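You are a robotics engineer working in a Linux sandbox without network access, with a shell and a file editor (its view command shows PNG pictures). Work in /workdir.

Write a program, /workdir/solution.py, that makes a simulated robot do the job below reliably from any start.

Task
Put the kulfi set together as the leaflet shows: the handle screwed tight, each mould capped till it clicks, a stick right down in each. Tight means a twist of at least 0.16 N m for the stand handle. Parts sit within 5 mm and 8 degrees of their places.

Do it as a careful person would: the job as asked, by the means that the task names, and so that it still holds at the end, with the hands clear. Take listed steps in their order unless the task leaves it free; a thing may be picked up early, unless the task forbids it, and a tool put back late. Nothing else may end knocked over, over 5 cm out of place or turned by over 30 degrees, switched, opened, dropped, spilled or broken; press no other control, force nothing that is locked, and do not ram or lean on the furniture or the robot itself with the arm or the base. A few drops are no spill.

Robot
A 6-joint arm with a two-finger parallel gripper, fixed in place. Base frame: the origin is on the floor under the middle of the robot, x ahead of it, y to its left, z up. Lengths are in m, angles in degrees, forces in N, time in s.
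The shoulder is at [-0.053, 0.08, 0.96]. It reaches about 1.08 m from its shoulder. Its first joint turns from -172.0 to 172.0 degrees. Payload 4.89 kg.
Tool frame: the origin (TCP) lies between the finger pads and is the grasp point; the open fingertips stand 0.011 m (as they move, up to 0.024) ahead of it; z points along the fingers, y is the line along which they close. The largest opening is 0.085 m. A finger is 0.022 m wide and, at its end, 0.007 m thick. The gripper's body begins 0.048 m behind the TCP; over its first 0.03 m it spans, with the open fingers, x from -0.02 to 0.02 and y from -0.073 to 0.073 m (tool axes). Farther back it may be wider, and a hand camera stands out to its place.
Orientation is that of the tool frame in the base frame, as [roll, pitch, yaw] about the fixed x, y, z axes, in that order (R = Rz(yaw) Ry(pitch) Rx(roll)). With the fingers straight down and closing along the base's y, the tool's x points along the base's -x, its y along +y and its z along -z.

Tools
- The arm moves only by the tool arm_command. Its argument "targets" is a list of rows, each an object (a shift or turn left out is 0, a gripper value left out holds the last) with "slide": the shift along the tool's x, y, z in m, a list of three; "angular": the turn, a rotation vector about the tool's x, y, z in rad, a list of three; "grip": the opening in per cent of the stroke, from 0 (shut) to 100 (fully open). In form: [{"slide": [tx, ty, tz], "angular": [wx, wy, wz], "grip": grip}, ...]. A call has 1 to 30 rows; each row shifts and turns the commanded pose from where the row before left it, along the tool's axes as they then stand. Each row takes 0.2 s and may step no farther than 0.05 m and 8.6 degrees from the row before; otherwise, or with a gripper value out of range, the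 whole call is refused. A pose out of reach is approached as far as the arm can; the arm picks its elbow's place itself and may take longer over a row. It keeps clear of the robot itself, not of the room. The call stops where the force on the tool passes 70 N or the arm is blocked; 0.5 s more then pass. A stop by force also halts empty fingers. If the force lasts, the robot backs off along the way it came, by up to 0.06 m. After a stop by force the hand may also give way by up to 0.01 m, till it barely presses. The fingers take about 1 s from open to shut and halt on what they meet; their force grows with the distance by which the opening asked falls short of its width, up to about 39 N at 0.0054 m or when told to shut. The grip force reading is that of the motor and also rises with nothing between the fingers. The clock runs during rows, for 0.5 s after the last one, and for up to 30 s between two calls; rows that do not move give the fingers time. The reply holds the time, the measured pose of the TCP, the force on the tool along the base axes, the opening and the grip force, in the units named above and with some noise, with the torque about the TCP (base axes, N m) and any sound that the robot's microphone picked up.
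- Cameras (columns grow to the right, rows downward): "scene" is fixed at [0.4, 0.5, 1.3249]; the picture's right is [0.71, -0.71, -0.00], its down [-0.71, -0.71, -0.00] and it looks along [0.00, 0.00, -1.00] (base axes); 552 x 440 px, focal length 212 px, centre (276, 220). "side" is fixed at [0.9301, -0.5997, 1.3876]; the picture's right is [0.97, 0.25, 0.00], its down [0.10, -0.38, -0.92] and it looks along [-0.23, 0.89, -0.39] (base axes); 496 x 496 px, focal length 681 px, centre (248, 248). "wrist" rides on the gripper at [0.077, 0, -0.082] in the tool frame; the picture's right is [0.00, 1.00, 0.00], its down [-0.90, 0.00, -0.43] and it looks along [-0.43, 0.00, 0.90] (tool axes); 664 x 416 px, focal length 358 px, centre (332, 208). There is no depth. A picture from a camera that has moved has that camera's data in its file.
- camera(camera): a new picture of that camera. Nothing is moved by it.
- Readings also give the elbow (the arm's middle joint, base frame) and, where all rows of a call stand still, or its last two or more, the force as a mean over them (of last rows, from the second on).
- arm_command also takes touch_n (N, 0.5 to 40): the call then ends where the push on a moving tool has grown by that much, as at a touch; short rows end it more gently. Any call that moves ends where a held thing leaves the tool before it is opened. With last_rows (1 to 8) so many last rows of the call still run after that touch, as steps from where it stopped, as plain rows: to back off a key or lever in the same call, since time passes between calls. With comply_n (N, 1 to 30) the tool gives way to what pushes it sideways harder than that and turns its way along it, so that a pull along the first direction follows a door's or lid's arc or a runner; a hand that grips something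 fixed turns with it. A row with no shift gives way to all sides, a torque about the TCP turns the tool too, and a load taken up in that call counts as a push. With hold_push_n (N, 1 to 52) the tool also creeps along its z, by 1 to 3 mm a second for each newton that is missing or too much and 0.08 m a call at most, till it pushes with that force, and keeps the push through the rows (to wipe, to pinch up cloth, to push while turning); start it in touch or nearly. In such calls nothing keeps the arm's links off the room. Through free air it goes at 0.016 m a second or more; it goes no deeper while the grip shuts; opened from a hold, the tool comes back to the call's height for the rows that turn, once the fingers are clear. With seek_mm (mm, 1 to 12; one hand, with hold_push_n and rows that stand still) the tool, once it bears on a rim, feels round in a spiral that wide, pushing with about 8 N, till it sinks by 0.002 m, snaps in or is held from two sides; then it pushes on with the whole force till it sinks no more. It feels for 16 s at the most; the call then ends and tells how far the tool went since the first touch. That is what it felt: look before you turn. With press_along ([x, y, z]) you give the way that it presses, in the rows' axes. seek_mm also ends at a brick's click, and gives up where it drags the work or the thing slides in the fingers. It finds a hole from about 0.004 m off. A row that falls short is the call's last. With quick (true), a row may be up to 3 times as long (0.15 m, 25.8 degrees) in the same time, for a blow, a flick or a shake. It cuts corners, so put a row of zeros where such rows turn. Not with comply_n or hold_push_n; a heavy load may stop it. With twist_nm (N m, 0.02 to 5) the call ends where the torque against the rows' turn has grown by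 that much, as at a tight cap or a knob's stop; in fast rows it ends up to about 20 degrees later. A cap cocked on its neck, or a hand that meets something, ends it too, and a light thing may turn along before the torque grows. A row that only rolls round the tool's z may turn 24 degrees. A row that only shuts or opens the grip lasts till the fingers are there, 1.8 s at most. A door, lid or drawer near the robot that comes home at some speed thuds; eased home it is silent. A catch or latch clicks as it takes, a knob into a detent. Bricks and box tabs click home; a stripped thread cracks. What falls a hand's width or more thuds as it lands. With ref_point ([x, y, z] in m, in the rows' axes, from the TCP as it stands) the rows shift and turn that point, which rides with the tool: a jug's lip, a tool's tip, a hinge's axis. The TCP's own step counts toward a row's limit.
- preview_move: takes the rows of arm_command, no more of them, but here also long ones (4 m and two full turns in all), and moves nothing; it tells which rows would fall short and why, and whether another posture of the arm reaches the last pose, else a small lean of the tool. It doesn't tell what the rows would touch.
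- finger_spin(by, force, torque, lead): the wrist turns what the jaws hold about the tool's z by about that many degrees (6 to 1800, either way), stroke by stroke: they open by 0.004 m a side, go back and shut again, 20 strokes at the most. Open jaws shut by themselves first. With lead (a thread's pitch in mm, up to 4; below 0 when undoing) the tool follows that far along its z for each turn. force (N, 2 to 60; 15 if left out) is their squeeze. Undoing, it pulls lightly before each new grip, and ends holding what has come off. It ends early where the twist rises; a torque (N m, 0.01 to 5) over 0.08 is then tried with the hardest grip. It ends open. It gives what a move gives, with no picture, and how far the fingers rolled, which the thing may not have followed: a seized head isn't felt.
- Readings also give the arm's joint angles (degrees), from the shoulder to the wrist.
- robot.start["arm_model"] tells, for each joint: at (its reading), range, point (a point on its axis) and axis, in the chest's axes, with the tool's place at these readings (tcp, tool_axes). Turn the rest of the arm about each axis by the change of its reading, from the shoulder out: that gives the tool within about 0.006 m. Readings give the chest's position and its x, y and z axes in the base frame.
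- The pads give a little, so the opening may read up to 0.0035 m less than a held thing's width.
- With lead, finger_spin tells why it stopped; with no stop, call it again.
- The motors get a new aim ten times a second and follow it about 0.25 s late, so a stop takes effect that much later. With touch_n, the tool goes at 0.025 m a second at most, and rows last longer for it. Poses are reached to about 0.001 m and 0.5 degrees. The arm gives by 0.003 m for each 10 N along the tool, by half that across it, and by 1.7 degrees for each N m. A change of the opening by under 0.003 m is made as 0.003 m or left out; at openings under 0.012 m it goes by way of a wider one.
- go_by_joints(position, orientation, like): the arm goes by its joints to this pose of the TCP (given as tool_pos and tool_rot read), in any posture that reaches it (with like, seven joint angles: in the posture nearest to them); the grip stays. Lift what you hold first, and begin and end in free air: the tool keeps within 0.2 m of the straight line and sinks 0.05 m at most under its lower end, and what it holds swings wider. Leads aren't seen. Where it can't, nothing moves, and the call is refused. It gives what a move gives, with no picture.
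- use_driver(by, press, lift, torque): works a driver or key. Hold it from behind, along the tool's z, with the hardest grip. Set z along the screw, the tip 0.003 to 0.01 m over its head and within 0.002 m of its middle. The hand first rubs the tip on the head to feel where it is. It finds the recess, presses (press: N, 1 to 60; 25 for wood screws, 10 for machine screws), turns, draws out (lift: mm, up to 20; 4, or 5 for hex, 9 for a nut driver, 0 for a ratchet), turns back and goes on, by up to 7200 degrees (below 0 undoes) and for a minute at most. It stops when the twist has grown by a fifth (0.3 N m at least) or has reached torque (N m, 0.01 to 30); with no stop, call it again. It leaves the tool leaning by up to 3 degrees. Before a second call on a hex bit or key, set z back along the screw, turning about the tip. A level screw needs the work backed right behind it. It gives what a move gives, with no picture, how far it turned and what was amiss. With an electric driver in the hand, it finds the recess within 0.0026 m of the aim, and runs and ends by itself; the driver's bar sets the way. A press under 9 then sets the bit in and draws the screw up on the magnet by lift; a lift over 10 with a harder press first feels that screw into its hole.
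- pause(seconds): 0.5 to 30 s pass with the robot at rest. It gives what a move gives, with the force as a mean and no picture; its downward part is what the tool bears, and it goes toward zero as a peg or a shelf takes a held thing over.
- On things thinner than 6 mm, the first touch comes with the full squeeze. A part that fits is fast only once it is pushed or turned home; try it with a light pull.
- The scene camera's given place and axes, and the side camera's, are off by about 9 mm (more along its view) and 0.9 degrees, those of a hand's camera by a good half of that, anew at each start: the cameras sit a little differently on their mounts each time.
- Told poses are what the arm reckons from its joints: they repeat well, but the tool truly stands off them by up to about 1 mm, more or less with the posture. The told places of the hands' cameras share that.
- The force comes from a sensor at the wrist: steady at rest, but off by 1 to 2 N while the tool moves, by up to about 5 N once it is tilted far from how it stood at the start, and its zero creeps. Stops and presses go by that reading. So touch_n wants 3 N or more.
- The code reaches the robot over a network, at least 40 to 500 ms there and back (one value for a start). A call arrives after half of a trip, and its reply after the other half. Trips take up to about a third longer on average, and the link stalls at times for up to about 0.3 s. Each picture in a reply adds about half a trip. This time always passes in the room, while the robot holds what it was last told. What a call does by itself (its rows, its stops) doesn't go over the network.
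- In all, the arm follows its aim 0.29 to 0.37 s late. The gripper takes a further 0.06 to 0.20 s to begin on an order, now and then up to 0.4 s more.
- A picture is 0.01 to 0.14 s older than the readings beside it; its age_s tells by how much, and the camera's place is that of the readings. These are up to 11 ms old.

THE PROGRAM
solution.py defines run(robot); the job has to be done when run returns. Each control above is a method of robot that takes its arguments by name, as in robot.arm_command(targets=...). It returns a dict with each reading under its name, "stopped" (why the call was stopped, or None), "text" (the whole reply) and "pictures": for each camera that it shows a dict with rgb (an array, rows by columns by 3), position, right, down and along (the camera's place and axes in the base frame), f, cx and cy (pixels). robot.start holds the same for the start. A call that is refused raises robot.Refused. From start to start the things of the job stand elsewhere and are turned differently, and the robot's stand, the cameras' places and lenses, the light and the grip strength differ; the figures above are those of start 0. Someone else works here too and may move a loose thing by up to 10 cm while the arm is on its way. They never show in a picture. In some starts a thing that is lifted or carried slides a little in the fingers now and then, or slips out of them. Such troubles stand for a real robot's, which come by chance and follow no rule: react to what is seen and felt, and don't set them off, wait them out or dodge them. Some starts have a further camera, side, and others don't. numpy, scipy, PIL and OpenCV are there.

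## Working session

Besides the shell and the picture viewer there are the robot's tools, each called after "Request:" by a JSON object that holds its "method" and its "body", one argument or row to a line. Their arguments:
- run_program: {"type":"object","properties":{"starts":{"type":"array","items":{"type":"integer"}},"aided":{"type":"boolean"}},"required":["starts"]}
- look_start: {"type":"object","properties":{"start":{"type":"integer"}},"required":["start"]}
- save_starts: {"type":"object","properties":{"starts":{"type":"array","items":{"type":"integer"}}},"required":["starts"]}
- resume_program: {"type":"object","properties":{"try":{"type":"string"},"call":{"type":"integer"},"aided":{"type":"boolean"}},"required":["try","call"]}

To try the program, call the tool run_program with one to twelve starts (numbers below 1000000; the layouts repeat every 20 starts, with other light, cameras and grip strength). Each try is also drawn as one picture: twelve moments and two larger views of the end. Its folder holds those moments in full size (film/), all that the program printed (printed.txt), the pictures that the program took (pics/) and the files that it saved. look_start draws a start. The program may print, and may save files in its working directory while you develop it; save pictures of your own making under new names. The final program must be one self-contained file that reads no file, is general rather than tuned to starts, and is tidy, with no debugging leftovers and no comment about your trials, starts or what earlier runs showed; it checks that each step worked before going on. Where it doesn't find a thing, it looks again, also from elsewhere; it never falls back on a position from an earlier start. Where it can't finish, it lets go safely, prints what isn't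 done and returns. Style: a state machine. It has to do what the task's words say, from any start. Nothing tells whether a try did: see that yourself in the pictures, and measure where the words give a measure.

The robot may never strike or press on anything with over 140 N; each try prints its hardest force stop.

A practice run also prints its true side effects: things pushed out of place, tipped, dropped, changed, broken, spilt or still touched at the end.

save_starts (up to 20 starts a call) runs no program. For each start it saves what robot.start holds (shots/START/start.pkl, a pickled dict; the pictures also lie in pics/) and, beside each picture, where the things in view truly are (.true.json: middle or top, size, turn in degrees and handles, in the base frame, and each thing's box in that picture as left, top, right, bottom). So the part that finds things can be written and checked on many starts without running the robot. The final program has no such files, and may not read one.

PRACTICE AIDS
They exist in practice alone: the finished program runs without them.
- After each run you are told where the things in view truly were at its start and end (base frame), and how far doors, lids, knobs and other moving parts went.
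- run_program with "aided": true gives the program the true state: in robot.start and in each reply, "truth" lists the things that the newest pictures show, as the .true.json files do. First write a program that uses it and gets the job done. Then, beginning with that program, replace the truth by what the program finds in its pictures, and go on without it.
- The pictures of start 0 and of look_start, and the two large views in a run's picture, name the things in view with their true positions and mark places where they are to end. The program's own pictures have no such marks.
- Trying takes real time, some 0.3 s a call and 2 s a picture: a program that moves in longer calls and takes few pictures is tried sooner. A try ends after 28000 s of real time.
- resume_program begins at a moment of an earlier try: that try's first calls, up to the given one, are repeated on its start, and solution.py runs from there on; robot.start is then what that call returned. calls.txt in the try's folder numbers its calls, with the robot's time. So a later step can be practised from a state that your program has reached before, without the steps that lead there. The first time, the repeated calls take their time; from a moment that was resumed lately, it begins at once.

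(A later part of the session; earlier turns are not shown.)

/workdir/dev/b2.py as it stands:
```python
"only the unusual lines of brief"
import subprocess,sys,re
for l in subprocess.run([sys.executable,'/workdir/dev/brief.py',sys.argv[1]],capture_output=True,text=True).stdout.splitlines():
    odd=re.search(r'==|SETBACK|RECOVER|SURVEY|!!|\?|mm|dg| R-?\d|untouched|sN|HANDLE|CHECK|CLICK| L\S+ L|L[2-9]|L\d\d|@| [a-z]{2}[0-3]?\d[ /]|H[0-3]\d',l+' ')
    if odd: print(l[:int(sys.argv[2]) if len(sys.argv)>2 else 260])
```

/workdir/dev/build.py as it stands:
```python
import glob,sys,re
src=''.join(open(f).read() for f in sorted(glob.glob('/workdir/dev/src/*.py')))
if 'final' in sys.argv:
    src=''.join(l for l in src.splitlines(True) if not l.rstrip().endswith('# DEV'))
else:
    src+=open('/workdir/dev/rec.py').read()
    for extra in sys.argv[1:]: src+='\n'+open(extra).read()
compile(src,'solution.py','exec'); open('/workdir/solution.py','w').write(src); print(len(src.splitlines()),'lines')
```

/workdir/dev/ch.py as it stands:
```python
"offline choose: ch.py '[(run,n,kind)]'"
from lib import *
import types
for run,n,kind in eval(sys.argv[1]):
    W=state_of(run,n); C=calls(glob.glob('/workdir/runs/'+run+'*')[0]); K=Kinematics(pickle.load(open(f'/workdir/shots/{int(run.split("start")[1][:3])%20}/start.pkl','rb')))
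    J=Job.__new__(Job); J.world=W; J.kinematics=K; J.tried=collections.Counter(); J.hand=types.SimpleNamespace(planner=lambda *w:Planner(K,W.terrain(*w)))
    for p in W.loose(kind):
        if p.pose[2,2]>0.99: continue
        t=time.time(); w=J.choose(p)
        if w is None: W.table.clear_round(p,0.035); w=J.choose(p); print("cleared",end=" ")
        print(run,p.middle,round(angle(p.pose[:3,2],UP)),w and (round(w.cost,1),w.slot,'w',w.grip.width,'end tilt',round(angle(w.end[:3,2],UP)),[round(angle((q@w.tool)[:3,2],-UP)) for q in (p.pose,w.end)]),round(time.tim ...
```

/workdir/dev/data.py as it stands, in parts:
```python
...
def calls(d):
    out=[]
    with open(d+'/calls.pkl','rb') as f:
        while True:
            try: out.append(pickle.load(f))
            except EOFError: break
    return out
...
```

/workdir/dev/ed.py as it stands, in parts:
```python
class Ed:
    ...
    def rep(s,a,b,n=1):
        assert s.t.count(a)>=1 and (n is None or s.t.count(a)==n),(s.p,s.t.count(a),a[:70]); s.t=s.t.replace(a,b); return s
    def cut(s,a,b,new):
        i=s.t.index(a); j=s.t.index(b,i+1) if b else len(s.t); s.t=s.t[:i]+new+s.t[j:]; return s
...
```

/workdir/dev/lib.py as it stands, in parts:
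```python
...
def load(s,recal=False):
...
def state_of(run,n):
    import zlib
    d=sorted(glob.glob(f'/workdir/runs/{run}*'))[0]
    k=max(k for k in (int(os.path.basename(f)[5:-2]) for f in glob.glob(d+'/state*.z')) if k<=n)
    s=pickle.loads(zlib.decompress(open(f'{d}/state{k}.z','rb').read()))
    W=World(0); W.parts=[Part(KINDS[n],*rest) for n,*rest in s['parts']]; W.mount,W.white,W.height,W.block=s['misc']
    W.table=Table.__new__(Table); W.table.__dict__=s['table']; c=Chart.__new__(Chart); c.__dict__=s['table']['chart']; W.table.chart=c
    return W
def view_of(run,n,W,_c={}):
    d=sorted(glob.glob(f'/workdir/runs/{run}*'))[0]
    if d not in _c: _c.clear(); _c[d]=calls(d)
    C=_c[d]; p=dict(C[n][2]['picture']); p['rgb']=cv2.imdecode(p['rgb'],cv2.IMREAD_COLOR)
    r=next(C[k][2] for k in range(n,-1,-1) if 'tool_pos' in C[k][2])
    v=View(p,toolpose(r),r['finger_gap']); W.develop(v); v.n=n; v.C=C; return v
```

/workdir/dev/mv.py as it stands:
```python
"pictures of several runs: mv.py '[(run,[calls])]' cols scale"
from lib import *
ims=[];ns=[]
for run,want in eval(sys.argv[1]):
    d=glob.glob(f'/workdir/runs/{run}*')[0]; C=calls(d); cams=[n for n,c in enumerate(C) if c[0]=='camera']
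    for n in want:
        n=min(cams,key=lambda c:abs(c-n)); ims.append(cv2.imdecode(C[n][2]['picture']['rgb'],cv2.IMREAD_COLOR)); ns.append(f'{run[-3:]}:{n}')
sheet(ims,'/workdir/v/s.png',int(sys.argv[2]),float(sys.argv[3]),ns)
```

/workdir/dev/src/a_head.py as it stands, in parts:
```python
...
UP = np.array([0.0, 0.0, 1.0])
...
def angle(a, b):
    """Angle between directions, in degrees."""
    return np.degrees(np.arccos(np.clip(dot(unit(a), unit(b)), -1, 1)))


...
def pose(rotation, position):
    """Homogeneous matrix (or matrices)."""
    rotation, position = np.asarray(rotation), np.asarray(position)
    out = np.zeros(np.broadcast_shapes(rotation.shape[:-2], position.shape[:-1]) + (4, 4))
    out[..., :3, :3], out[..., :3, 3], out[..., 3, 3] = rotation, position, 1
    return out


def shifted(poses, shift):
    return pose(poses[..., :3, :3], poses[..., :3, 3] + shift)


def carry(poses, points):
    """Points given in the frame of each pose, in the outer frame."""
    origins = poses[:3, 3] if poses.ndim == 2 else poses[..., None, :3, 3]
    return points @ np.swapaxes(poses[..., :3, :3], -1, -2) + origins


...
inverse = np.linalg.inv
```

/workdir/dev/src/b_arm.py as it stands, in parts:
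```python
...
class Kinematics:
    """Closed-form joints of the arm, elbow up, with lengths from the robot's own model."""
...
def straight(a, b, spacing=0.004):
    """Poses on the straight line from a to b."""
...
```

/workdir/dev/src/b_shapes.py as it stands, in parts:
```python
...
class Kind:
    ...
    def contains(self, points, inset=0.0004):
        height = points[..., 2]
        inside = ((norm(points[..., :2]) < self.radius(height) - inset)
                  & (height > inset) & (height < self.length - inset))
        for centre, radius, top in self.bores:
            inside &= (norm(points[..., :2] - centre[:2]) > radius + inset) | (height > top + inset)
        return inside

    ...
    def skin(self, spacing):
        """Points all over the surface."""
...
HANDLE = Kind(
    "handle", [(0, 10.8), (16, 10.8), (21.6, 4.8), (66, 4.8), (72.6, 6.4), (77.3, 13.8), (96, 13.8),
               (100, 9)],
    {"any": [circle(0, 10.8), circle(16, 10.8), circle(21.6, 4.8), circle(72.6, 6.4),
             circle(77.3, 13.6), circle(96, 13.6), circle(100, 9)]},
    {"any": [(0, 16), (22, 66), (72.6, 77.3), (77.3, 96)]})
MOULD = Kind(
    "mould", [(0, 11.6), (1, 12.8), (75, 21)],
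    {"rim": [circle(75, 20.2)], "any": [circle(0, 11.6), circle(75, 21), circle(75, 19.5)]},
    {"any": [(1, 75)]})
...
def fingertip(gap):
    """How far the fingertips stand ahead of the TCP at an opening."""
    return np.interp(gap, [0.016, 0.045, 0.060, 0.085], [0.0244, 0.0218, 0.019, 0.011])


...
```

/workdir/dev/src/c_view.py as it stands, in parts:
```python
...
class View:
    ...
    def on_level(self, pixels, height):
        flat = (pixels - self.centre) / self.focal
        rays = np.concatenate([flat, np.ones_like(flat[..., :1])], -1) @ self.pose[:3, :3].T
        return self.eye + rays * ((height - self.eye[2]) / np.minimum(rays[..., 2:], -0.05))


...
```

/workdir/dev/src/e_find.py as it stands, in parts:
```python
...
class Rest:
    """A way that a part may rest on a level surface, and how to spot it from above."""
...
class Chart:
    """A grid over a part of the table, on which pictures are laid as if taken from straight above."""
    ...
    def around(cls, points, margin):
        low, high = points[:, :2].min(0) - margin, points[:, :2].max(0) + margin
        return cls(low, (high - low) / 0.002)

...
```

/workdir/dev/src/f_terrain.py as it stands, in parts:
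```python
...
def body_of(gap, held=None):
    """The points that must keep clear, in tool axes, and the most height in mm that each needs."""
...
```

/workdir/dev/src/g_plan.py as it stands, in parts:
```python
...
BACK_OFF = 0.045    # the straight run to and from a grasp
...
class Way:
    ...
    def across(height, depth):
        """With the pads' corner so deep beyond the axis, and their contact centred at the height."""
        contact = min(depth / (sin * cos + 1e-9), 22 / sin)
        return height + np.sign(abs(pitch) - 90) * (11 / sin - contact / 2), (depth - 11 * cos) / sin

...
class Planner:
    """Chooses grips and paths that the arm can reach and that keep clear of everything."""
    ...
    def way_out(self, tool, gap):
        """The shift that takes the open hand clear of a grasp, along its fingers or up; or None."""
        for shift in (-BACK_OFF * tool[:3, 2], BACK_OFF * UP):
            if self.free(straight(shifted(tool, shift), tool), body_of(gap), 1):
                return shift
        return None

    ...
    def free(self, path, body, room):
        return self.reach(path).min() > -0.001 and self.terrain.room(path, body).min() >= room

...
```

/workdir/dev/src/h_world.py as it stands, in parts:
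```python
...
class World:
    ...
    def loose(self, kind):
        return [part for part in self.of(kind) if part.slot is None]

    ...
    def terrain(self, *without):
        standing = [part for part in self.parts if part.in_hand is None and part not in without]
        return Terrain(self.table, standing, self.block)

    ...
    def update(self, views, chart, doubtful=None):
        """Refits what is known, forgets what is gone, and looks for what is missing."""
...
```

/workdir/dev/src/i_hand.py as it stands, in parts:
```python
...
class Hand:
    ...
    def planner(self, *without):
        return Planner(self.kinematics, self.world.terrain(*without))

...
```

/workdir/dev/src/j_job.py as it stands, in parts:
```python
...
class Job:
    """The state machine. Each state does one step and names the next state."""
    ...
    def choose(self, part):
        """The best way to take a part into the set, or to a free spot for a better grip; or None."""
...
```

View /workdir/v/s.png

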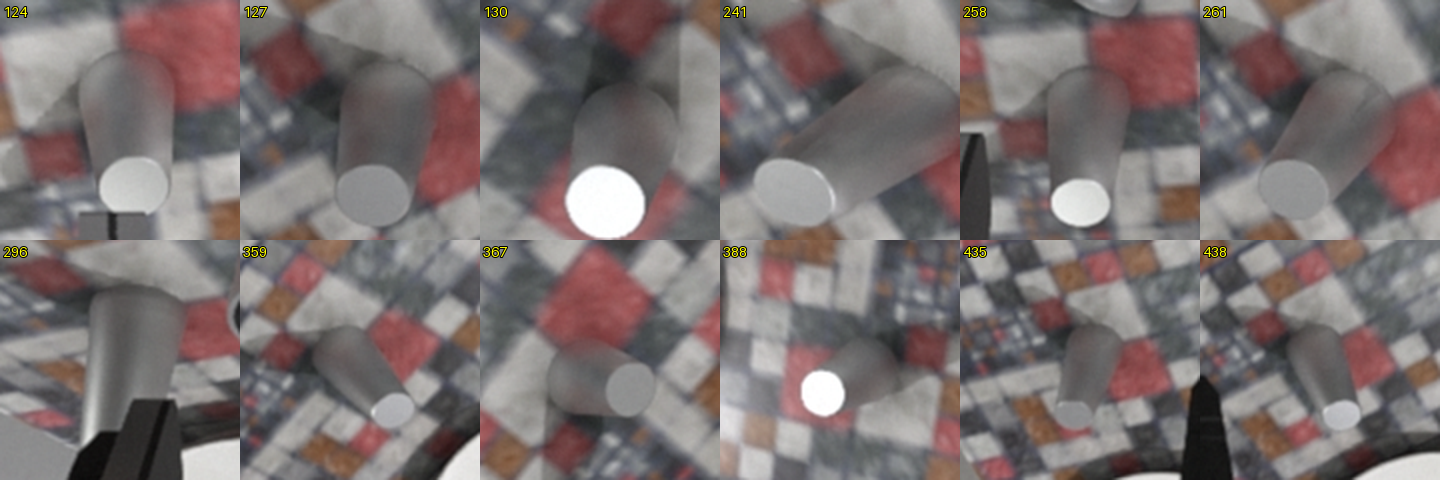

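```bash
cd /workdir/dev; cp -r src src_bak3; cat > e50.py <<'E'
from ed import Ed
with Ed('plan') as e:
    e.cut('    def way_out(self, tool, gap):','    def set_down_pose','''    def way_out(self, kind, place, tool, gap):
        """The shift that takes the open hand clear of a part, back along its fingers or up; or None."""
        body = body_of(gap)
        over = carry(place, kind.skin(0.006))[:, 2].max() - carry(tool, fingertip(gap) * UP)[2] + 0.025
        for shift in (-BACK_OFF * tool[:3, 2], max(over, BACK_OFF) * UP):
            path = straight(shifted(tool, shift), tool)
            if self.free(path, body, 1) and not kind.contains(carry(inverse(place) @ path, body[0])).any():
                return shift
        return None

''')
    e.rep('''        yield from ((*across(71, 16), 42, 0.5), (*across(72, 10), 42, 2))
    if kind is MOULD and upon:
        yield from ((*across(40, 10), 36.5, 3), (*across(10, 9), 30, 3))
''','''        yield from ((*across(71, 16), 42, 0.5), (*across(72, 10), 42, 2), (*across(10, 9), 30, 3))
    if kind is MOULD and upon:
        yield *across(40, 10), 36.5, 3
''')
with Ed('hand') as e:
    e.rep('self.planner(part).way_out(tool, gap)','self.planner(part).way_out(part.kind, part.pose, tool, gap)')
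with Ed('job') as e:
    e.rep('planner.way_out(place @ way.tool,','planner.way_out(kind, place, place @ way.tool,')
with Ed('find') as e:
    e.rep('''    Rest(HANDLE, 88,''','''    Rest(MOULD, 180, (75,), "any", "steel", (2, 2, 3, 1, 1, 0), 0.45),
    Rest(HANDLE, 88,''')
E
cat ed.py; python e50.py; grep -n "def way_out" -A14 src/g_plan.py; cat t47.py; ls ../runs/026_start323/*.z
```

```text
class Ed:
    def __init__(s,name):
        import glob; s.p=glob.glob(f'/workdir/dev/src/*{name}.py')[0]; s.t=open(s.p).read()
    def rep(s,a,b,n=1):
        assert s.t.count(a)>=1 and (n is None or s.t.count(a)==n),(s.p,s.t.count(a),a[:70]); s.t=s.t.replace(a,b); return s
    def cut(s,a,b,new):
        i=s.t.index(a); j=s.t.index(b,i+1) if b else len(s.t); s.t=s.t[:i]+new+s.t[j:]; return s
    def __enter__(s): return s
    def __exit__(s,e,*a):
        if e is None: open(s.p,'w').write(s.t)
164:    def way_out(self, kind, place, tool, gap):
165-        """The shift that takes the open hand clear of a part, back along its fingers or up; or None."""
166-        body = body_of(gap)
167-        over = carry(place, kind.skin(0.006))[:, 2].max() - carry(tool, fingertip(gap) * UP)[2] + 0.025
168-        for shift in (-BACK_OFF * tool[:3, 2], max(over, BACK_OFF) * UP):
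169-            path = straight(shifted(tool, shift), tool)
170-            if self.free(path, body, 1) and not kind.contains(carry(inverse(place) @ path, body[0])).any():
171-                return shift
172-        return None
173-
174-    def set_down_pose(self, part, goal, width):
175-        """The tool's pose that brings a held part to a goal with little turning, or None."""
176-        goal = aligned(part.kind, part.pose, goal)
177-        near = shifted(goal, 0.003 * UP)        # the last of the way is made by touch
178-        costs = self.site_costs(part.kind, near, [Grip(inverse(part.in_hand), width, 0)])[0]
"offline update: t47.py run state_call '[view calls]' x y"
from lib import *
builtins.LOG=lambda *a: a[0]=='search' and print(*a)
run=sys.argv[1]; W=state_of(run,int(sys.argv[2])); C=calls('/workdir/runs/'+run); a,b=eval(sys.argv[3])
V=[view_of(run,n,W) for n in range(a,b+1) if C[n][0]=='camera']; t=time.time()
W.update(V,Chart.around(np.array([V[1].on_level(V[1].centre,W.height)]),0.25)); print(W.hunches,time.time()-t)
../runs/026_start323/state104.z
../runs/026_start323/state121.z
../runs/026_start323/state130.z
../runs/026_start323/state146.z
../runs/026_start323/state158.z
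../runs/026_start323/state167.z
../runs/026_start323/state183.z
../runs/026_start323/state195.z
../runs/026_start323/state202.z
../runs/026_start323/state223.z
../runs/026_start323/state235.z
../runs/026_start323/state244.z
../runs/026_start323/state255.z
../runs/026_start323/state264.z
../runs/026_start323/state293.z
../runs/026_start323/state305.z
../runs/026_start323/state314.z
../runs/026_start323/state342.z
../runs/026_start323/state423.z
../runs/026_start323/state45.z
../runs/026_start323/state478.z
../runs/026_start323/state68.z
../runs/026_start323/state90.z
```

```bash
cd /workdir/dev; export OMP_NUM_THREADS=1 OPENBLAS_NUM_THREADS=1; cat > t49.py <<'E'
from lib import *
import types
builtins.LOG=lambda *a: a[0]=='search' and print(*a)
run='026_start323'; W=state_of(run,121); C=calls('/workdir/runs/'+run)
V=[view_of(run,n,W) for n in range(122,131) if C[n][0]=='camera']; t=time.time()
W.update(V,Chart.around(np.array([V[1].on_level(V[1].centre,W.height)]),0.25)); print(W.hunches,time.time()-t)
K=Kinematics(pickle.load(open(f'/workdir/shots/3/start.pkl','rb')))
J=Job.__new__(Job); J.world=W; J.kinematics=K; J.tried=collections.Counter(); J.hand=types.SimpleNamespace(planner=lambda *w:Planner(K,W.terrain(*w)))
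for p in W.loose(MOULD):
    if p.pose[2,2]>0.99: continue
    t=time.time(); w=J.choose(p)
    print(p.middle,round(angle(p.pose[:3,2],UP)),w and (round(w.cost,1),w.slot,'w',w.grip.width,'end tilt',round(angle(w.end[:3,2],UP)),[round(angle((q@w.tool)[:3,2],-UP)) for q in (p.pose,w.end)]),round(time.time()-t),flush=True)
E
python t49.py; python ch.py "[('026_start334',61,HANDLE)]"
```

```text
search mould 1 [(np.float64(0.05), 179, array([0.835, 0.315, 0.802]))]
[] 2.6010100841522217
[0.835 0.315 0.802] 179 (np.float64(13.6), None, 'w', 0.03, 'end tilt', 84, [50, 46]) 8
026_start334 [0.295 0.815 0.779] 88 (np.float64(8.6), None, 'w', 0.0216, 'end tilt', 88, [2, 2]) 17
```

```bash
cd /workdir/dev; sed -i 's/Rest(MOULD, 180, (75,), "any", "steel", (2, 2, 3, 1, 1, 0), 0.45)/Rest(MOULD, 180, (75,), "any", "steel", (2, 2, 3, 1, 1, 0), 0.43)/' src/e_find.py; python build.py
```

```text
2034 lines
```

Request:
{"method": "run_program", "body": {
  "starts": [414,401,403,407,409]
}}

```text
start 414: the program ran to its end; ended at 1219 s after 514 calls; force stops 0; side effects: none; picture: runs/027_start414/film.png
truly, at the start (base frame, m): kulfi stand middle [0.412, 0.624, 0.796], turned 64.0 degrees; mould plate middle [0.157, 0.905, 0.787], turned -114.0 degrees; kulfi mould middle [0.604, 0.338, 0.805], turned -44.0 degrees; bamboo stick middle [0.198, 0.706, 0.83], turned -48.0 degrees; kulfi mould middle [0.654, 0.39, 0.805], turned -44.0 degrees; bamboo stick middle [0.228, 0.732, 0.83], turned -48.0 degrees; kulfi mould middle [0.704, 0.442, 0.805], turned -44.0 degrees; bamboo stick middle [0.257, 0.759, 0.83], turned -48.0 degrees; kulfi mould middle [0.635, 0.284, 0.805], turned 61.0 degrees; bamboo stick middle [0.223, 0.677, 0.83], turned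 -48.0 degrees; kulfi mould middle [0.707, 0.339, 0.805], turned -44.0 degrees; bamboo stick middle [0.253, 0.704, 0.83], turned -48.0 degrees; kulfi mould middle [0.757, 0.391, 0.805], turned -44.0 degrees; bamboo stick middle [0.283, 0.731, 0.83], turned -48.0 degrees; stand handle middle [0.295, 0.815, 0.781], turned 60.0 degrees; mould cap middle [0.472, 0.453, 0.779], turned 101.0 degrees
truly, at the end (base frame, m): kulfi stand middle [0.412, 0.624, 0.796], turned 64.0 degrees; mould plate middle [0.412, 0.624, 0.811], turned -177.0 degrees; kulfi mould middle [0.477, 0.628, 0.804], turned 126.0 degrees; bamboo stick middle [0.382, 0.563, 0.833], turned -61.0 degrees; kulfi mould middle [0.441, 0.683, 0.804], turned -33.0 degrees; bamboo stick middle [0.346, 0.621, 0.833], turned -64.0 degrees; kulfi mould middle [0.346, 0.621, 0.804], turned 128.0 degrees; bamboo stick middle [0.45, 0.568, 0.833], turned -37.0 degrees; kulfi mould middle [0.376, 0.678, 0.804], turned 120.0 degrees; bamboo stick middle [0.375, 0.677, 0.834], turned -73.0 degrees; kulfi mould middle [0.449, 0.568, 0.804], turned 20.0 degrees; bamboo stick middle [0.476, 0.627, 0.833], turned -66.0 degrees; kulfi mould middle [0.382, 0.564, 0.804], turned -16.0 degrees; bamboo stick middle [0.441, 0.682, 0.833], turned -57.0 degrees; stand handle middle [0.412, 0.624, 0.87], turned -33.0 degrees; mould cap middle [0.441, 0.683, 0.845], turned 118.0 degrees
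handle: the handle slipped out of the fingers
handle: the handle can't be set down as it is held
mould: the mould is not where it was
The kulfi set is put together.

start 401: the program ran to its end; ended at 864 s after 460 calls; force stops 0; side effects: none; picture: runs/027_start401/film.png
truly, at the start (base frame, m): kulfi stand middle [0.511, 0.68, 0.796], turned -40.0 degrees; mould plate middle [0.164, 0.961, 0.783], turned -34.0 degrees; kulfi mould middle [0.625, 0.346, 0.805], turned -50.0 degrees; bamboo stick middle [0.23, 0.75, 0.83], turned -51.0 degrees; kulfi mould middle [0.68, 0.393, 0.805], turned -50.0 degrees; bamboo stick middle [0.261, 0.775, 0.83], turned -51.0 degrees; kulfi mould middle [0.735, 0.439, 0.805], turned -50.0 degrees; bamboo stick middle [0.292, 0.8, 0.83], turned -51.0 degrees; kulfi mould middle [0.655, 0.264, 0.805], turned -52.0 degrees; bamboo stick middle [0.254, 0.72, 0.83], turned -51.0 degrees; kulfi mould middle [0.729, 0.31, 0.805], turned 74.0 degrees; bamboo stick middle [0.285, 0.745, 0.83], turned -51.0 degrees; kulfi mould middle [0.85, 0.339, 0.776], turned -132.0 degrees; bamboo stick middle [0.316, 0.77, 0.83], turned -51.0 degrees; stand handle middle [0.358, 0.865, 0.777], turned 57.0 degrees; mould cap middle [0.53, 0.459, 0.779], turned -50.0 degrees
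truly, at the end (base frame, m): kulfi stand middle [0.511, 0.68, 0.796], turned -40.0 degrees; mould plate middle [0.511, 0.681, 0.811], turned -101.0 degrees; kulfi mould middle [0.561, 0.638, 0.804], turned 33.0 degrees; bamboo stick middle [0.499, 0.616, 0.833], turned -73.0 degrees; kulfi mould middle [0.574, 0.701, 0.804], turned -91.0 degrees; bamboo stick middle [0.449, 0.659, 0.833], turned -67.0 degrees; kulfi mould middle [0.524, 0.745, 0.804], turned -31.0 degrees; bamboo stick middle [0.461, 0.723, 0.833], turned -99.0 degrees; kulfi mould middle [0.499, 0.615, 0.804], turned 15.0 degrees; bamboo stick middle [0.561, 0.638, 0.833], turned -141.0 degrees; kulfi mould middle [0.462, 0.723, 0.804], turned 150.0 degrees; bamboo stick middle [0.574, 0.702, 0.833], turned -67.0 degrees; kulfi mould middle [0.45, 0.659, 0.804], turned -30.0 degrees; bamboo stick middle [0.524, 0.744, 0.833], turned -62.0 degrees; stand handle middle [0.511, 0.68, 0.87], turned -53.0 degrees; mould cap middle [0.462, 0.723, 0.845], turned 29.0 degrees
cap: the cap is not where it was
The kulfi set is put together.

start 403: the program ran to its end; ended at 816 s after 445 calls; force stops 0; side effects: none; picture: runs/027_start403/film.png
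truly, at the start (base frame, m): kulfi stand middle [0.416, 0.702, 0.796], turned -163.0 degrees; mould plate middle [0.048, 0.947, 0.783], turned 25.0 degrees; kulfi mould middle [0.644, 0.408, 0.805], turned -102.0 degrees; bamboo stick middle [0.169, 0.781, 0.83], turned -48.0 degrees; kulfi mould middle [0.666, 0.473, 0.805], turned -41.0 degrees; bamboo stick middle [0.199, 0.808, 0.83], turned -48.0 degrees; kulfi mould middle [0.715, 0.54, 0.805], turned 2.0 degrees; bamboo stick middle [0.229, 0.835, 0.83], turned -48.0 degrees; kulfi mould middle [0.676, 0.326, 0.805], turned 9.0 degrees; bamboo stick middle [0.195, 0.753, 0.83], turned -48.0 degrees; kulfi mould middle [0.775, 0.363, 0.776], turned 57.0 degrees; bamboo stick middle [0.225, 0.779, 0.83], turned -48.0 degrees; kulfi mould middle [0.769, 0.479, 0.805], turned -41.0 degrees; bamboo stick middle [0.254, 0.806, 0.83], turned -48.0 degrees; stand handle middle [0.315, 0.905, 0.778], turned -49.0 degrees; mould cap middle [0.507, 0.515, 0.779], turned -41.0 degrees
truly, at the end (base frame, m): kulfi stand middle [0.416, 0.702, 0.796], turned -163.0 degrees; mould plate middle [0.416, 0.702, 0.811], turned -44.0 degrees; kulfi mould middle [0.368, 0.749, 0.804], turned -128.0 degrees; bamboo stick middle [0.4, 0.637, 0.834], turned -67.0 degrees; kulfi mould middle [0.433, 0.766, 0.804], turned -38.0 degrees; bamboo stick middle [0.351, 0.682, 0.833], turned -61.0 degrees; kulfi mould middle [0.479, 0.72, 0.804], turned 130.0 degrees; bamboo stick middle [0.463, 0.656, 0.833], turned -15.0 degrees; kulfi mould middle [0.351, 0.683, 0.804], turned 66.0 degrees; bamboo stick middle [0.368, 0.748, 0.833], turned -58.0 degrees; kulfi mould middle [0.4, 0.638, 0.804], turned -173.0 degrees; bamboo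 stick middle [0.479, 0.719, 0.833], turned -61.0 degrees; kulfi mould middle [0.464, 0.656, 0.804], turned 11.0 degrees; bamboo stick middle [0.432, 0.765, 0.834], turned -51.0 degrees; stand handle middle [0.416, 0.702, 0.87], turned -32.0 degrees; mould cap middle [0.368, 0.749, 0.845], turned 12.0 degrees
cap: the cap is not where it was
The kulfi set is put together.

start 407: the program ran to its end; ended at 778 s after 422 calls; force stops 0; side effects: none; picture: runs/027_start407/film.png
truly, at the start (base frame, m): kulfi stand middle [0.347, 0.646, 0.796], turned -142.0 degrees; mould plate middle [0.061, 0.917, 0.787], turned 3.0 degrees; kulfi mould middle [0.525, 0.306, 0.805], turned -143.0 degrees; bamboo stick middle [0.132, 0.726, 0.83], turned -36.0 degrees; kulfi mould middle [0.571, 0.377, 0.805], turned -45.0 degrees; bamboo stick middle [0.156, 0.759, 0.83], turned -36.0 degrees; kulfi mould middle [0.652, 0.436, 0.805], turned -154.0 degrees; bamboo stick middle [0.179, 0.791, 0.83], turned -36.0 degrees; kulfi mould middle [0.574, 0.26, 0.805], turned 91.0 degrees; bamboo stick middle [0.163, 0.704, 0.83], turned -36.0 degrees; kulfi mould middle [0.632, 0.345, 0.805], turned 78.0 degrees; bamboo stick middle [0.187, 0.736, 0.83], turned -36.0 degrees; kulfi mould middle [0.723, 0.435, 0.777], turned -47.0 degrees; bamboo stick middle [0.21, 0.769, 0.83], turned -36.0 degrees; stand handle middle [0.191, 0.831, 0.781], turned 138.0 degrees; mould cap middle [0.37, 0.446, 0.777], turned 85.0 degrees
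truly, at the end (base frame, m): kulfi stand middle [0.347, 0.646, 0.796], turned -142.0 degrees; mould plate middle [0.346, 0.646, 0.811], turned -22.0 degrees; kulfi mould middle [0.286, 0.671, 0.804], turned -122.0 degrees; bamboo stick middle [0.293, 0.605, 0.833], turned -52.0 degrees; kulfi mould middle [0.399, 0.685, 0.804], turned 29.0 degrees; bamboo stick middle [0.286, 0.671, 0.833], turned -82.0 degrees; kulfi mould middle [0.337, 0.71, 0.804], turned 144.0 degrees; bamboo stick middle [0.355, 0.58, 0.833], turned -58.0 degrees; kulfi mould middle [0.294, 0.605, 0.804], turned 117.0 degrees; bamboo stick middle [0.407, 0.618, 0.833], turned -128.0 degrees; kulfi mould middle [0.354, 0.58, 0.804], turned 111.0 degrees; bamboo stick middle [0.338, 0.71, 0.833], turned -46.0 degrees; kulfi mould middle [0.407, 0.619, 0.804], turned 20.0 degrees; bamboo stick middle [0.399, 0.685, 0.833], turned -48.0 degrees; stand handle middle [0.347, 0.646, 0.87], turned -16.0 degrees; mould cap middle [0.399, 0.685, 0.845], turned 160.0 degrees
The kulfi set is put together.

start 409: the program ran to its end; ended at 1023 s after 477 calls; force stops 0; side effects: none; picture: runs/027_start409/film.png
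truly, at the start (base frame, m): kulfi stand middle [0.389, 0.627, 0.796], turned -47.0 degrees; mould plate middle [-0.019, 0.909, 0.781], turned 27.0 degrees; kulfi mould middle [0.558, 0.338, 0.805], turned -36.0 degrees; bamboo stick middle [0.13, 0.731, 0.83], turned -37.0 degrees; kulfi mould middle [0.601, 0.397, 0.805], turned -36.0 degrees; bamboo stick middle [0.153, 0.763, 0.83], turned -37.0 degrees; kulfi mould middle [0.643, 0.455, 0.805], turned -36.0 degrees; bamboo stick middle [0.177, 0.795, 0.83], turned -37.0 degrees; kulfi mould middle [0.602, 0.273, 0.805], turned -45.0 degrees; bamboo stick middle [0.16, 0.709, 0.83], turned -37.0 degrees; kulfi mould middle [0.661, 0.353, 0.805], turned -36.0 degrees; bamboo stick middle [0.184, 0.741, 0.83], turned -37.0 degrees; kulfi mould middle [0.703, 0.411, 0.805], turned -36.0 degrees; bamboo stick middle [0.208, 0.773, 0.83], turned -37.0 degrees; stand handle middle [0.208, 0.876, 0.781], turned -82.0 degrees; mould cap middle [0.439, 0.426, 0.779], turned -36.0 degrees
truly, at the end (base frame, m): kulfi stand middle [0.389, 0.627, 0.796], turned -47.0 degrees; mould plate middle [0.389, 0.627, 0.811], turned -47.0 degrees; kulfi mould middle [0.345, 0.674, 0.804], turned -73.0 degrees; bamboo stick middle [0.369, 0.563, 0.833], turned -59.0 degrees; kulfi mould middle [0.452, 0.641, 0.804], turned 103.0 degrees; bamboo stick middle [0.325, 0.612, 0.833], turned -53.0 degrees; kulfi mould middle [0.408, 0.689, 0.804], turned -18.0 degrees; bamboo stick middle [0.434, 0.577, 0.833], turned -24.0 degrees; kulfi mould middle [0.369, 0.563, 0.804], turned -87.0 degrees; bamboo stick middle [0.345, 0.673, 0.833], turned -64.0 degrees; kulfi mould middle [0.324, 0.613, 0.804], turned 1.0 degrees; bamboo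 stick middle [0.452, 0.641, 0.833], turned -59.0 degrees; kulfi mould middle [0.434, 0.577, 0.804], turned 24.0 degrees; bamboo stick middle [0.408, 0.689, 0.833], turned -53.0 degrees; stand handle middle [0.389, 0.627, 0.87], turned -26.0 degrees; mould cap middle [0.345, 0.674, 0.845], turned 30.0 degrees
The kulfi set is put together.
```

```bash
cd /workdir/dev; python b2.py 027 230
```

```text
== 027_start401
0 SURVEY h0.7622 [stand 1:27] pl4/2 [plate 1:26] [handle 1:25@94] [mould 6:28,27,26,26,25,13@84] [cap 6:21,21,20,19,19,19] [stick 6:20,20,19,18,18,17]
68 HANDLE ha59/2 c9.3 sN w28 p105 t16>18 ha57 ha54 H54 L0.5 mo79 mo79 mo65 [handle 1:20@87]
98 HANDLE ha48 c2.7 s0 w10 p45 t42>45 ha50/2 ha48 H56 pl65/2 L-0.7 ha56
252 CAP c0.9 s1 w16 p0 t1>0 ca9/2 <SETBACK the cap is not where it was>
255 RECOVER ca19/4 ca21/4 ca21/3 ca18/3 [cap 1:21]
435 STICK c0.8 s5 w7 p0 t0>0 st57 st57 H74/2mm ca64 L0.1 st64
450 CHECK
== 027_start403
0 SURVEY h0.7597 [stand 1:21] pl3/6 [plate 1:22] [handle 1:11@83] [mould 6:16,15,14,14,13,6@85] [cap 6:14,13,13,13,12,11] [stick 6:17,17,17,15,11,10]
67 HANDLE ha39 c4.5 s0 w10 p45 t37>45 ha39 ha38 H52 pl63 L0.2 ha56
103 MOULD mo44 c3.2 s5 w42 p65 t19>65 mo45 mo47 H60/5mm/4dg pl65 L0.5 mo41 mo71
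274 CAP c0.8 s0 w16 p0 t3>0 ca69 ca2 <SETBACK the cap is not where it was>
281 RECOVER ca23/3 [cap 1:18]
435 CHECK
== 027_start407
0 SURVEY h0.7616 [stand 1:28] pl3 [plate 1:35] [handle 1:17@88] [mould 6:35,33,32,30,29,9@84] [cap 6:27,26,21,21,20,19] [stick 6:20,19,18,17,13,12]
63 HANDLE ha47 c4.1 s0 w10 p70 t17>70 ha49 ha46 H51 ? L-0.4 ha61/3
413 CHECK
== 027_start409
0 SURVEY h0.7608 [stand 1:17] pl3/3 [plate 1:] [handle 1:9@89] [mould 6:18,18,17,17,15,12] [cap 6:17,16,15,15,15,13] [stick 6:16,11,11,10,8,3] pl3/3 [plate^ 1:]
46 SURVEY ha41 pl3/2 [plate 1:27]
126 HANDLE ha33/2 c2.8 s0 w10 p50 t38>50 ha37 ha31 H55 pl62 L-0.5 ha52
335 CAP c0.8 s4 w16 p0 t2>0 ca68 ca58 H59 mo65 L7.1 L0.9 snap19 ca59
467 CHECK
== 027_start414
0 SURVEY h0.7618 [stand 1:24] pl4/2 [plate 1:31] [handle 1:7@88] [mould 6:27,27,25,25,24,23] [cap 6:21,19,19,19,17,16] [stick 6:22,22,15,13,13,11]
63 HANDLE ha44 c8.7 sN w22 p85 t1>3 ha47 ha48 !!76:topped in row 4: the held thing left the tool; the commanded pose is now the measured one  <SETBACK the handle slipped out of the fingers>
76 RECOVER ha19/3 [handle 1:12@86]
85 HANDLE ha44 c7.7 s0 w28 p85 t18>85 ha41/2 ha45/2 H50 ? <SETBACK the handle can't be set down as it is held>
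102 RECOVER H51 L-0.9 ha40/3
119 HANDLE ha43 c8.5 s0 w10 p80 t19>80 ha49/2 ha45 H52 ? L-0.9 ha55
171 MOULD c1.0 s1 w42 p10 t10>10 mo7/5 <SETBACK the mould is not where it was>
174 RECOVER mo13/4 mo15 [mould 1:20@84]
181 MOULD mo53 c12.3 sN w30 p85 t6>6 mo52 mo52 H50 L-0.0 pl65 ca74 mo12 mo13 mo13/3 mo30/2 mo18/2 [mould 1:9@84]
211 MOULD mo53 c2.6 s4 w42 p35 t49>35 mo57/2 mo57 H78/5mm/3dg pl66 L0.4 mo79
232 MOULD c0.9 s1 w42 p5 t5>5 mo81 mo76 H82/3mm pl64 L0.1 mo85
392 CAP c0.8 s5 w16 p0 t1>0 ca73 ca65 H60/3dg mo76 L1.0 snap33 ca66
505 CHECK st71/2
```

```bash
cd /workdir/dev; export OMP_NUM_THREADS=1; awk '/STATE TIGHTEN/{f=1} f' ../runs/027_start414/log.txt | sed -n '22,62p' | cut -c1-170; python mv.py "[('027_start414',[161,163,173,176])]" 2 1
```

```text
   # sunk 0.004704639898135854 True
   # STATE MOULD
   # way mould [0.654 0.39  0.807] cost 0.8907978529542087 slot 2 width 0.042 pitch 10.000000000000012 tilts [9.801080992455995, 10.000000000000012]
156 arm_command 16  [0.663, 0.3909, 0.983] j6 15.1 F [0.5, 0.6, 0.2] Mz 0.0 g 0.0417 0.0 t 519.9  
157 arm_command 1  [0.6628, 0.3911, 0.983] j6 15.0 F [0.7, 0.8, -0.1] Mz 0.01 g 0.0515 0.1 t 521.5  
158 arm_command 4  [0.6628, 0.3912, 0.8957] j6 15.0 F [0.8, 0.0, 1.0] Mz 0.0 g 0.0515 0.1 t 523.5  
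159 camera 
   # refit mould None 1 0.8099059065433867 [ 0.322  0.02  -0.049] [-0.303  0.199  0.001]
160 arm_command 10 {'touch_n': 4} [0.6556, 0.39, 0.8516] j6 15.1 F [0.9, 0.1, 1.0] Mz -0.01 g 0.0515 0.1 t 527.4  
   # reached mould [-0.105 -0.476 -0.273]
161 camera 
   # refit mould None 1 0.6941940230224954 [ 0.012 -0.138 -0.407] [-0.122 -0.035  0.   ]
162 arm_command 1  [0.6557, 0.3901, 0.8518] j6 15.1 F [1.0, 0.2, 0.8] Mz -0.01 g 0.041 32.8 t 530.7  
163 arm_command 3  [0.6558, 0.3902, 0.8714] j6 15.1 F [0.8, 0.2, 0.1] Mz -0.01 g 0.041 32.8 t 532.4  
164 arm_command 2  [0.6554, 0.39, 0.9091] j6 15.1 F [1.1, 0.8, -0.3] Mz -0.01 g 0.041 32.9 t 534.0  
165 arm_command 11  [0.4434, 0.6834, 0.9098] j6 33.5 F [1.0, -0.3, -0.4] Mz -0.03 g 0.041 32.2 t 537.3  
166 camera 
   # held mould [0.69  0.697 0.693 0.694] [-0.434 -0.273  0.39 ] [-0.107  0.222 -0.02 ]
   # refit plate 0 1 0.6856456720924335 [ 0.349  0.165 -0.362] [ 0.098  0.09  -0.003]
   # offer [0. 0. 0.]
167 arm_command 2  [0.4441, 0.6836, 0.8954] j6 33.5 F [0.7, 0.2, 0.2] Mz 0.0 g 0.041 33.0 t 539.7  
168 arm_command 12 {'touch_n': 5.0} [0.4439, 0.684, 0.8508] j6 33.5 F [0.5, 0.3, 0.4] Mz 0.0 g 0.041 32.3 t 543.0 stopped in row 12: the force on the tool changed by as m
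   # lowered mould 5.0 True [0.443 0.563 0.111]
169 arm_command 1  [0.4439, 0.684, 0.8507] j6 33.5 F [0.4, 0.2, 0.5] Mz 0.0 g 0.0515 0.1 t 544.5  
170 arm_command 4  [0.4515, 0.6859, 0.8953] j6 33.2 F [0.6, 0.2, 0.2] Mz -0.03 g 0.0515 0.0 t 546.4  
171 camera 
   # refit mould 2 1 0.7854383556304212 [0.087 0.502 0.149] [-0.061 -0.019  0.   ]
   # STATE MOULD
   # way mould [0.703 0.442 0.808] cost 0.9541159771667369 slot 1 width 0.042 pitch 10.000000000000012 tilts [10.107191280749994, 10.000000000000012]
172 arm_command 2  [0.4514, 0.6861, 0.8963] j6 33.2 F [0.7, 0.4, 0.0] Mz -0.02 g 0.0515 0.1 t 549.8  
173 arm_command 10  [0.7124, 0.4423, 0.8964] j6 17.0 F [0.4, 0.6, 0.5] Mz 0.02 g 0.0515 0.1 t 553.0  
174 camera 
   # refit mould None 1 0.07168266797523641 [-3.449 -3.777 -0.038] [ 0.57  -0.555 -0.016]
   # SETBACK the mould is not where it was
   # STATE RECOVER
175 arm_command 4  [0.7119, 0.4424, 1.0087] j6 17.5 F [0.3, 0.4, 0.1] Mz 0.0 g 0.0515 0.1 t 555.8  
176 arm_command 8  [0.6884, 0.457, 1.0086] j6 71.5 F [0.5, 0.0, 0.9] Mz 0.02 g 0.0515 0.0 t 558.5  
177 camera 
178 arm_command 10  [0.6835, 0.4321, 1.0087] j6 0.2 F [0.4, 0.5, 0.6] Mz 0.01 g 0.0515 0.2 t 562.4  
179 camera 
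180 arm_command 10  [0.7044, 0.4198, 1.0086] j6 -71.4 F [0.2, 0.0, 0.4] Mz 0.02 g 0.0515 0.0 t 566.5  
```

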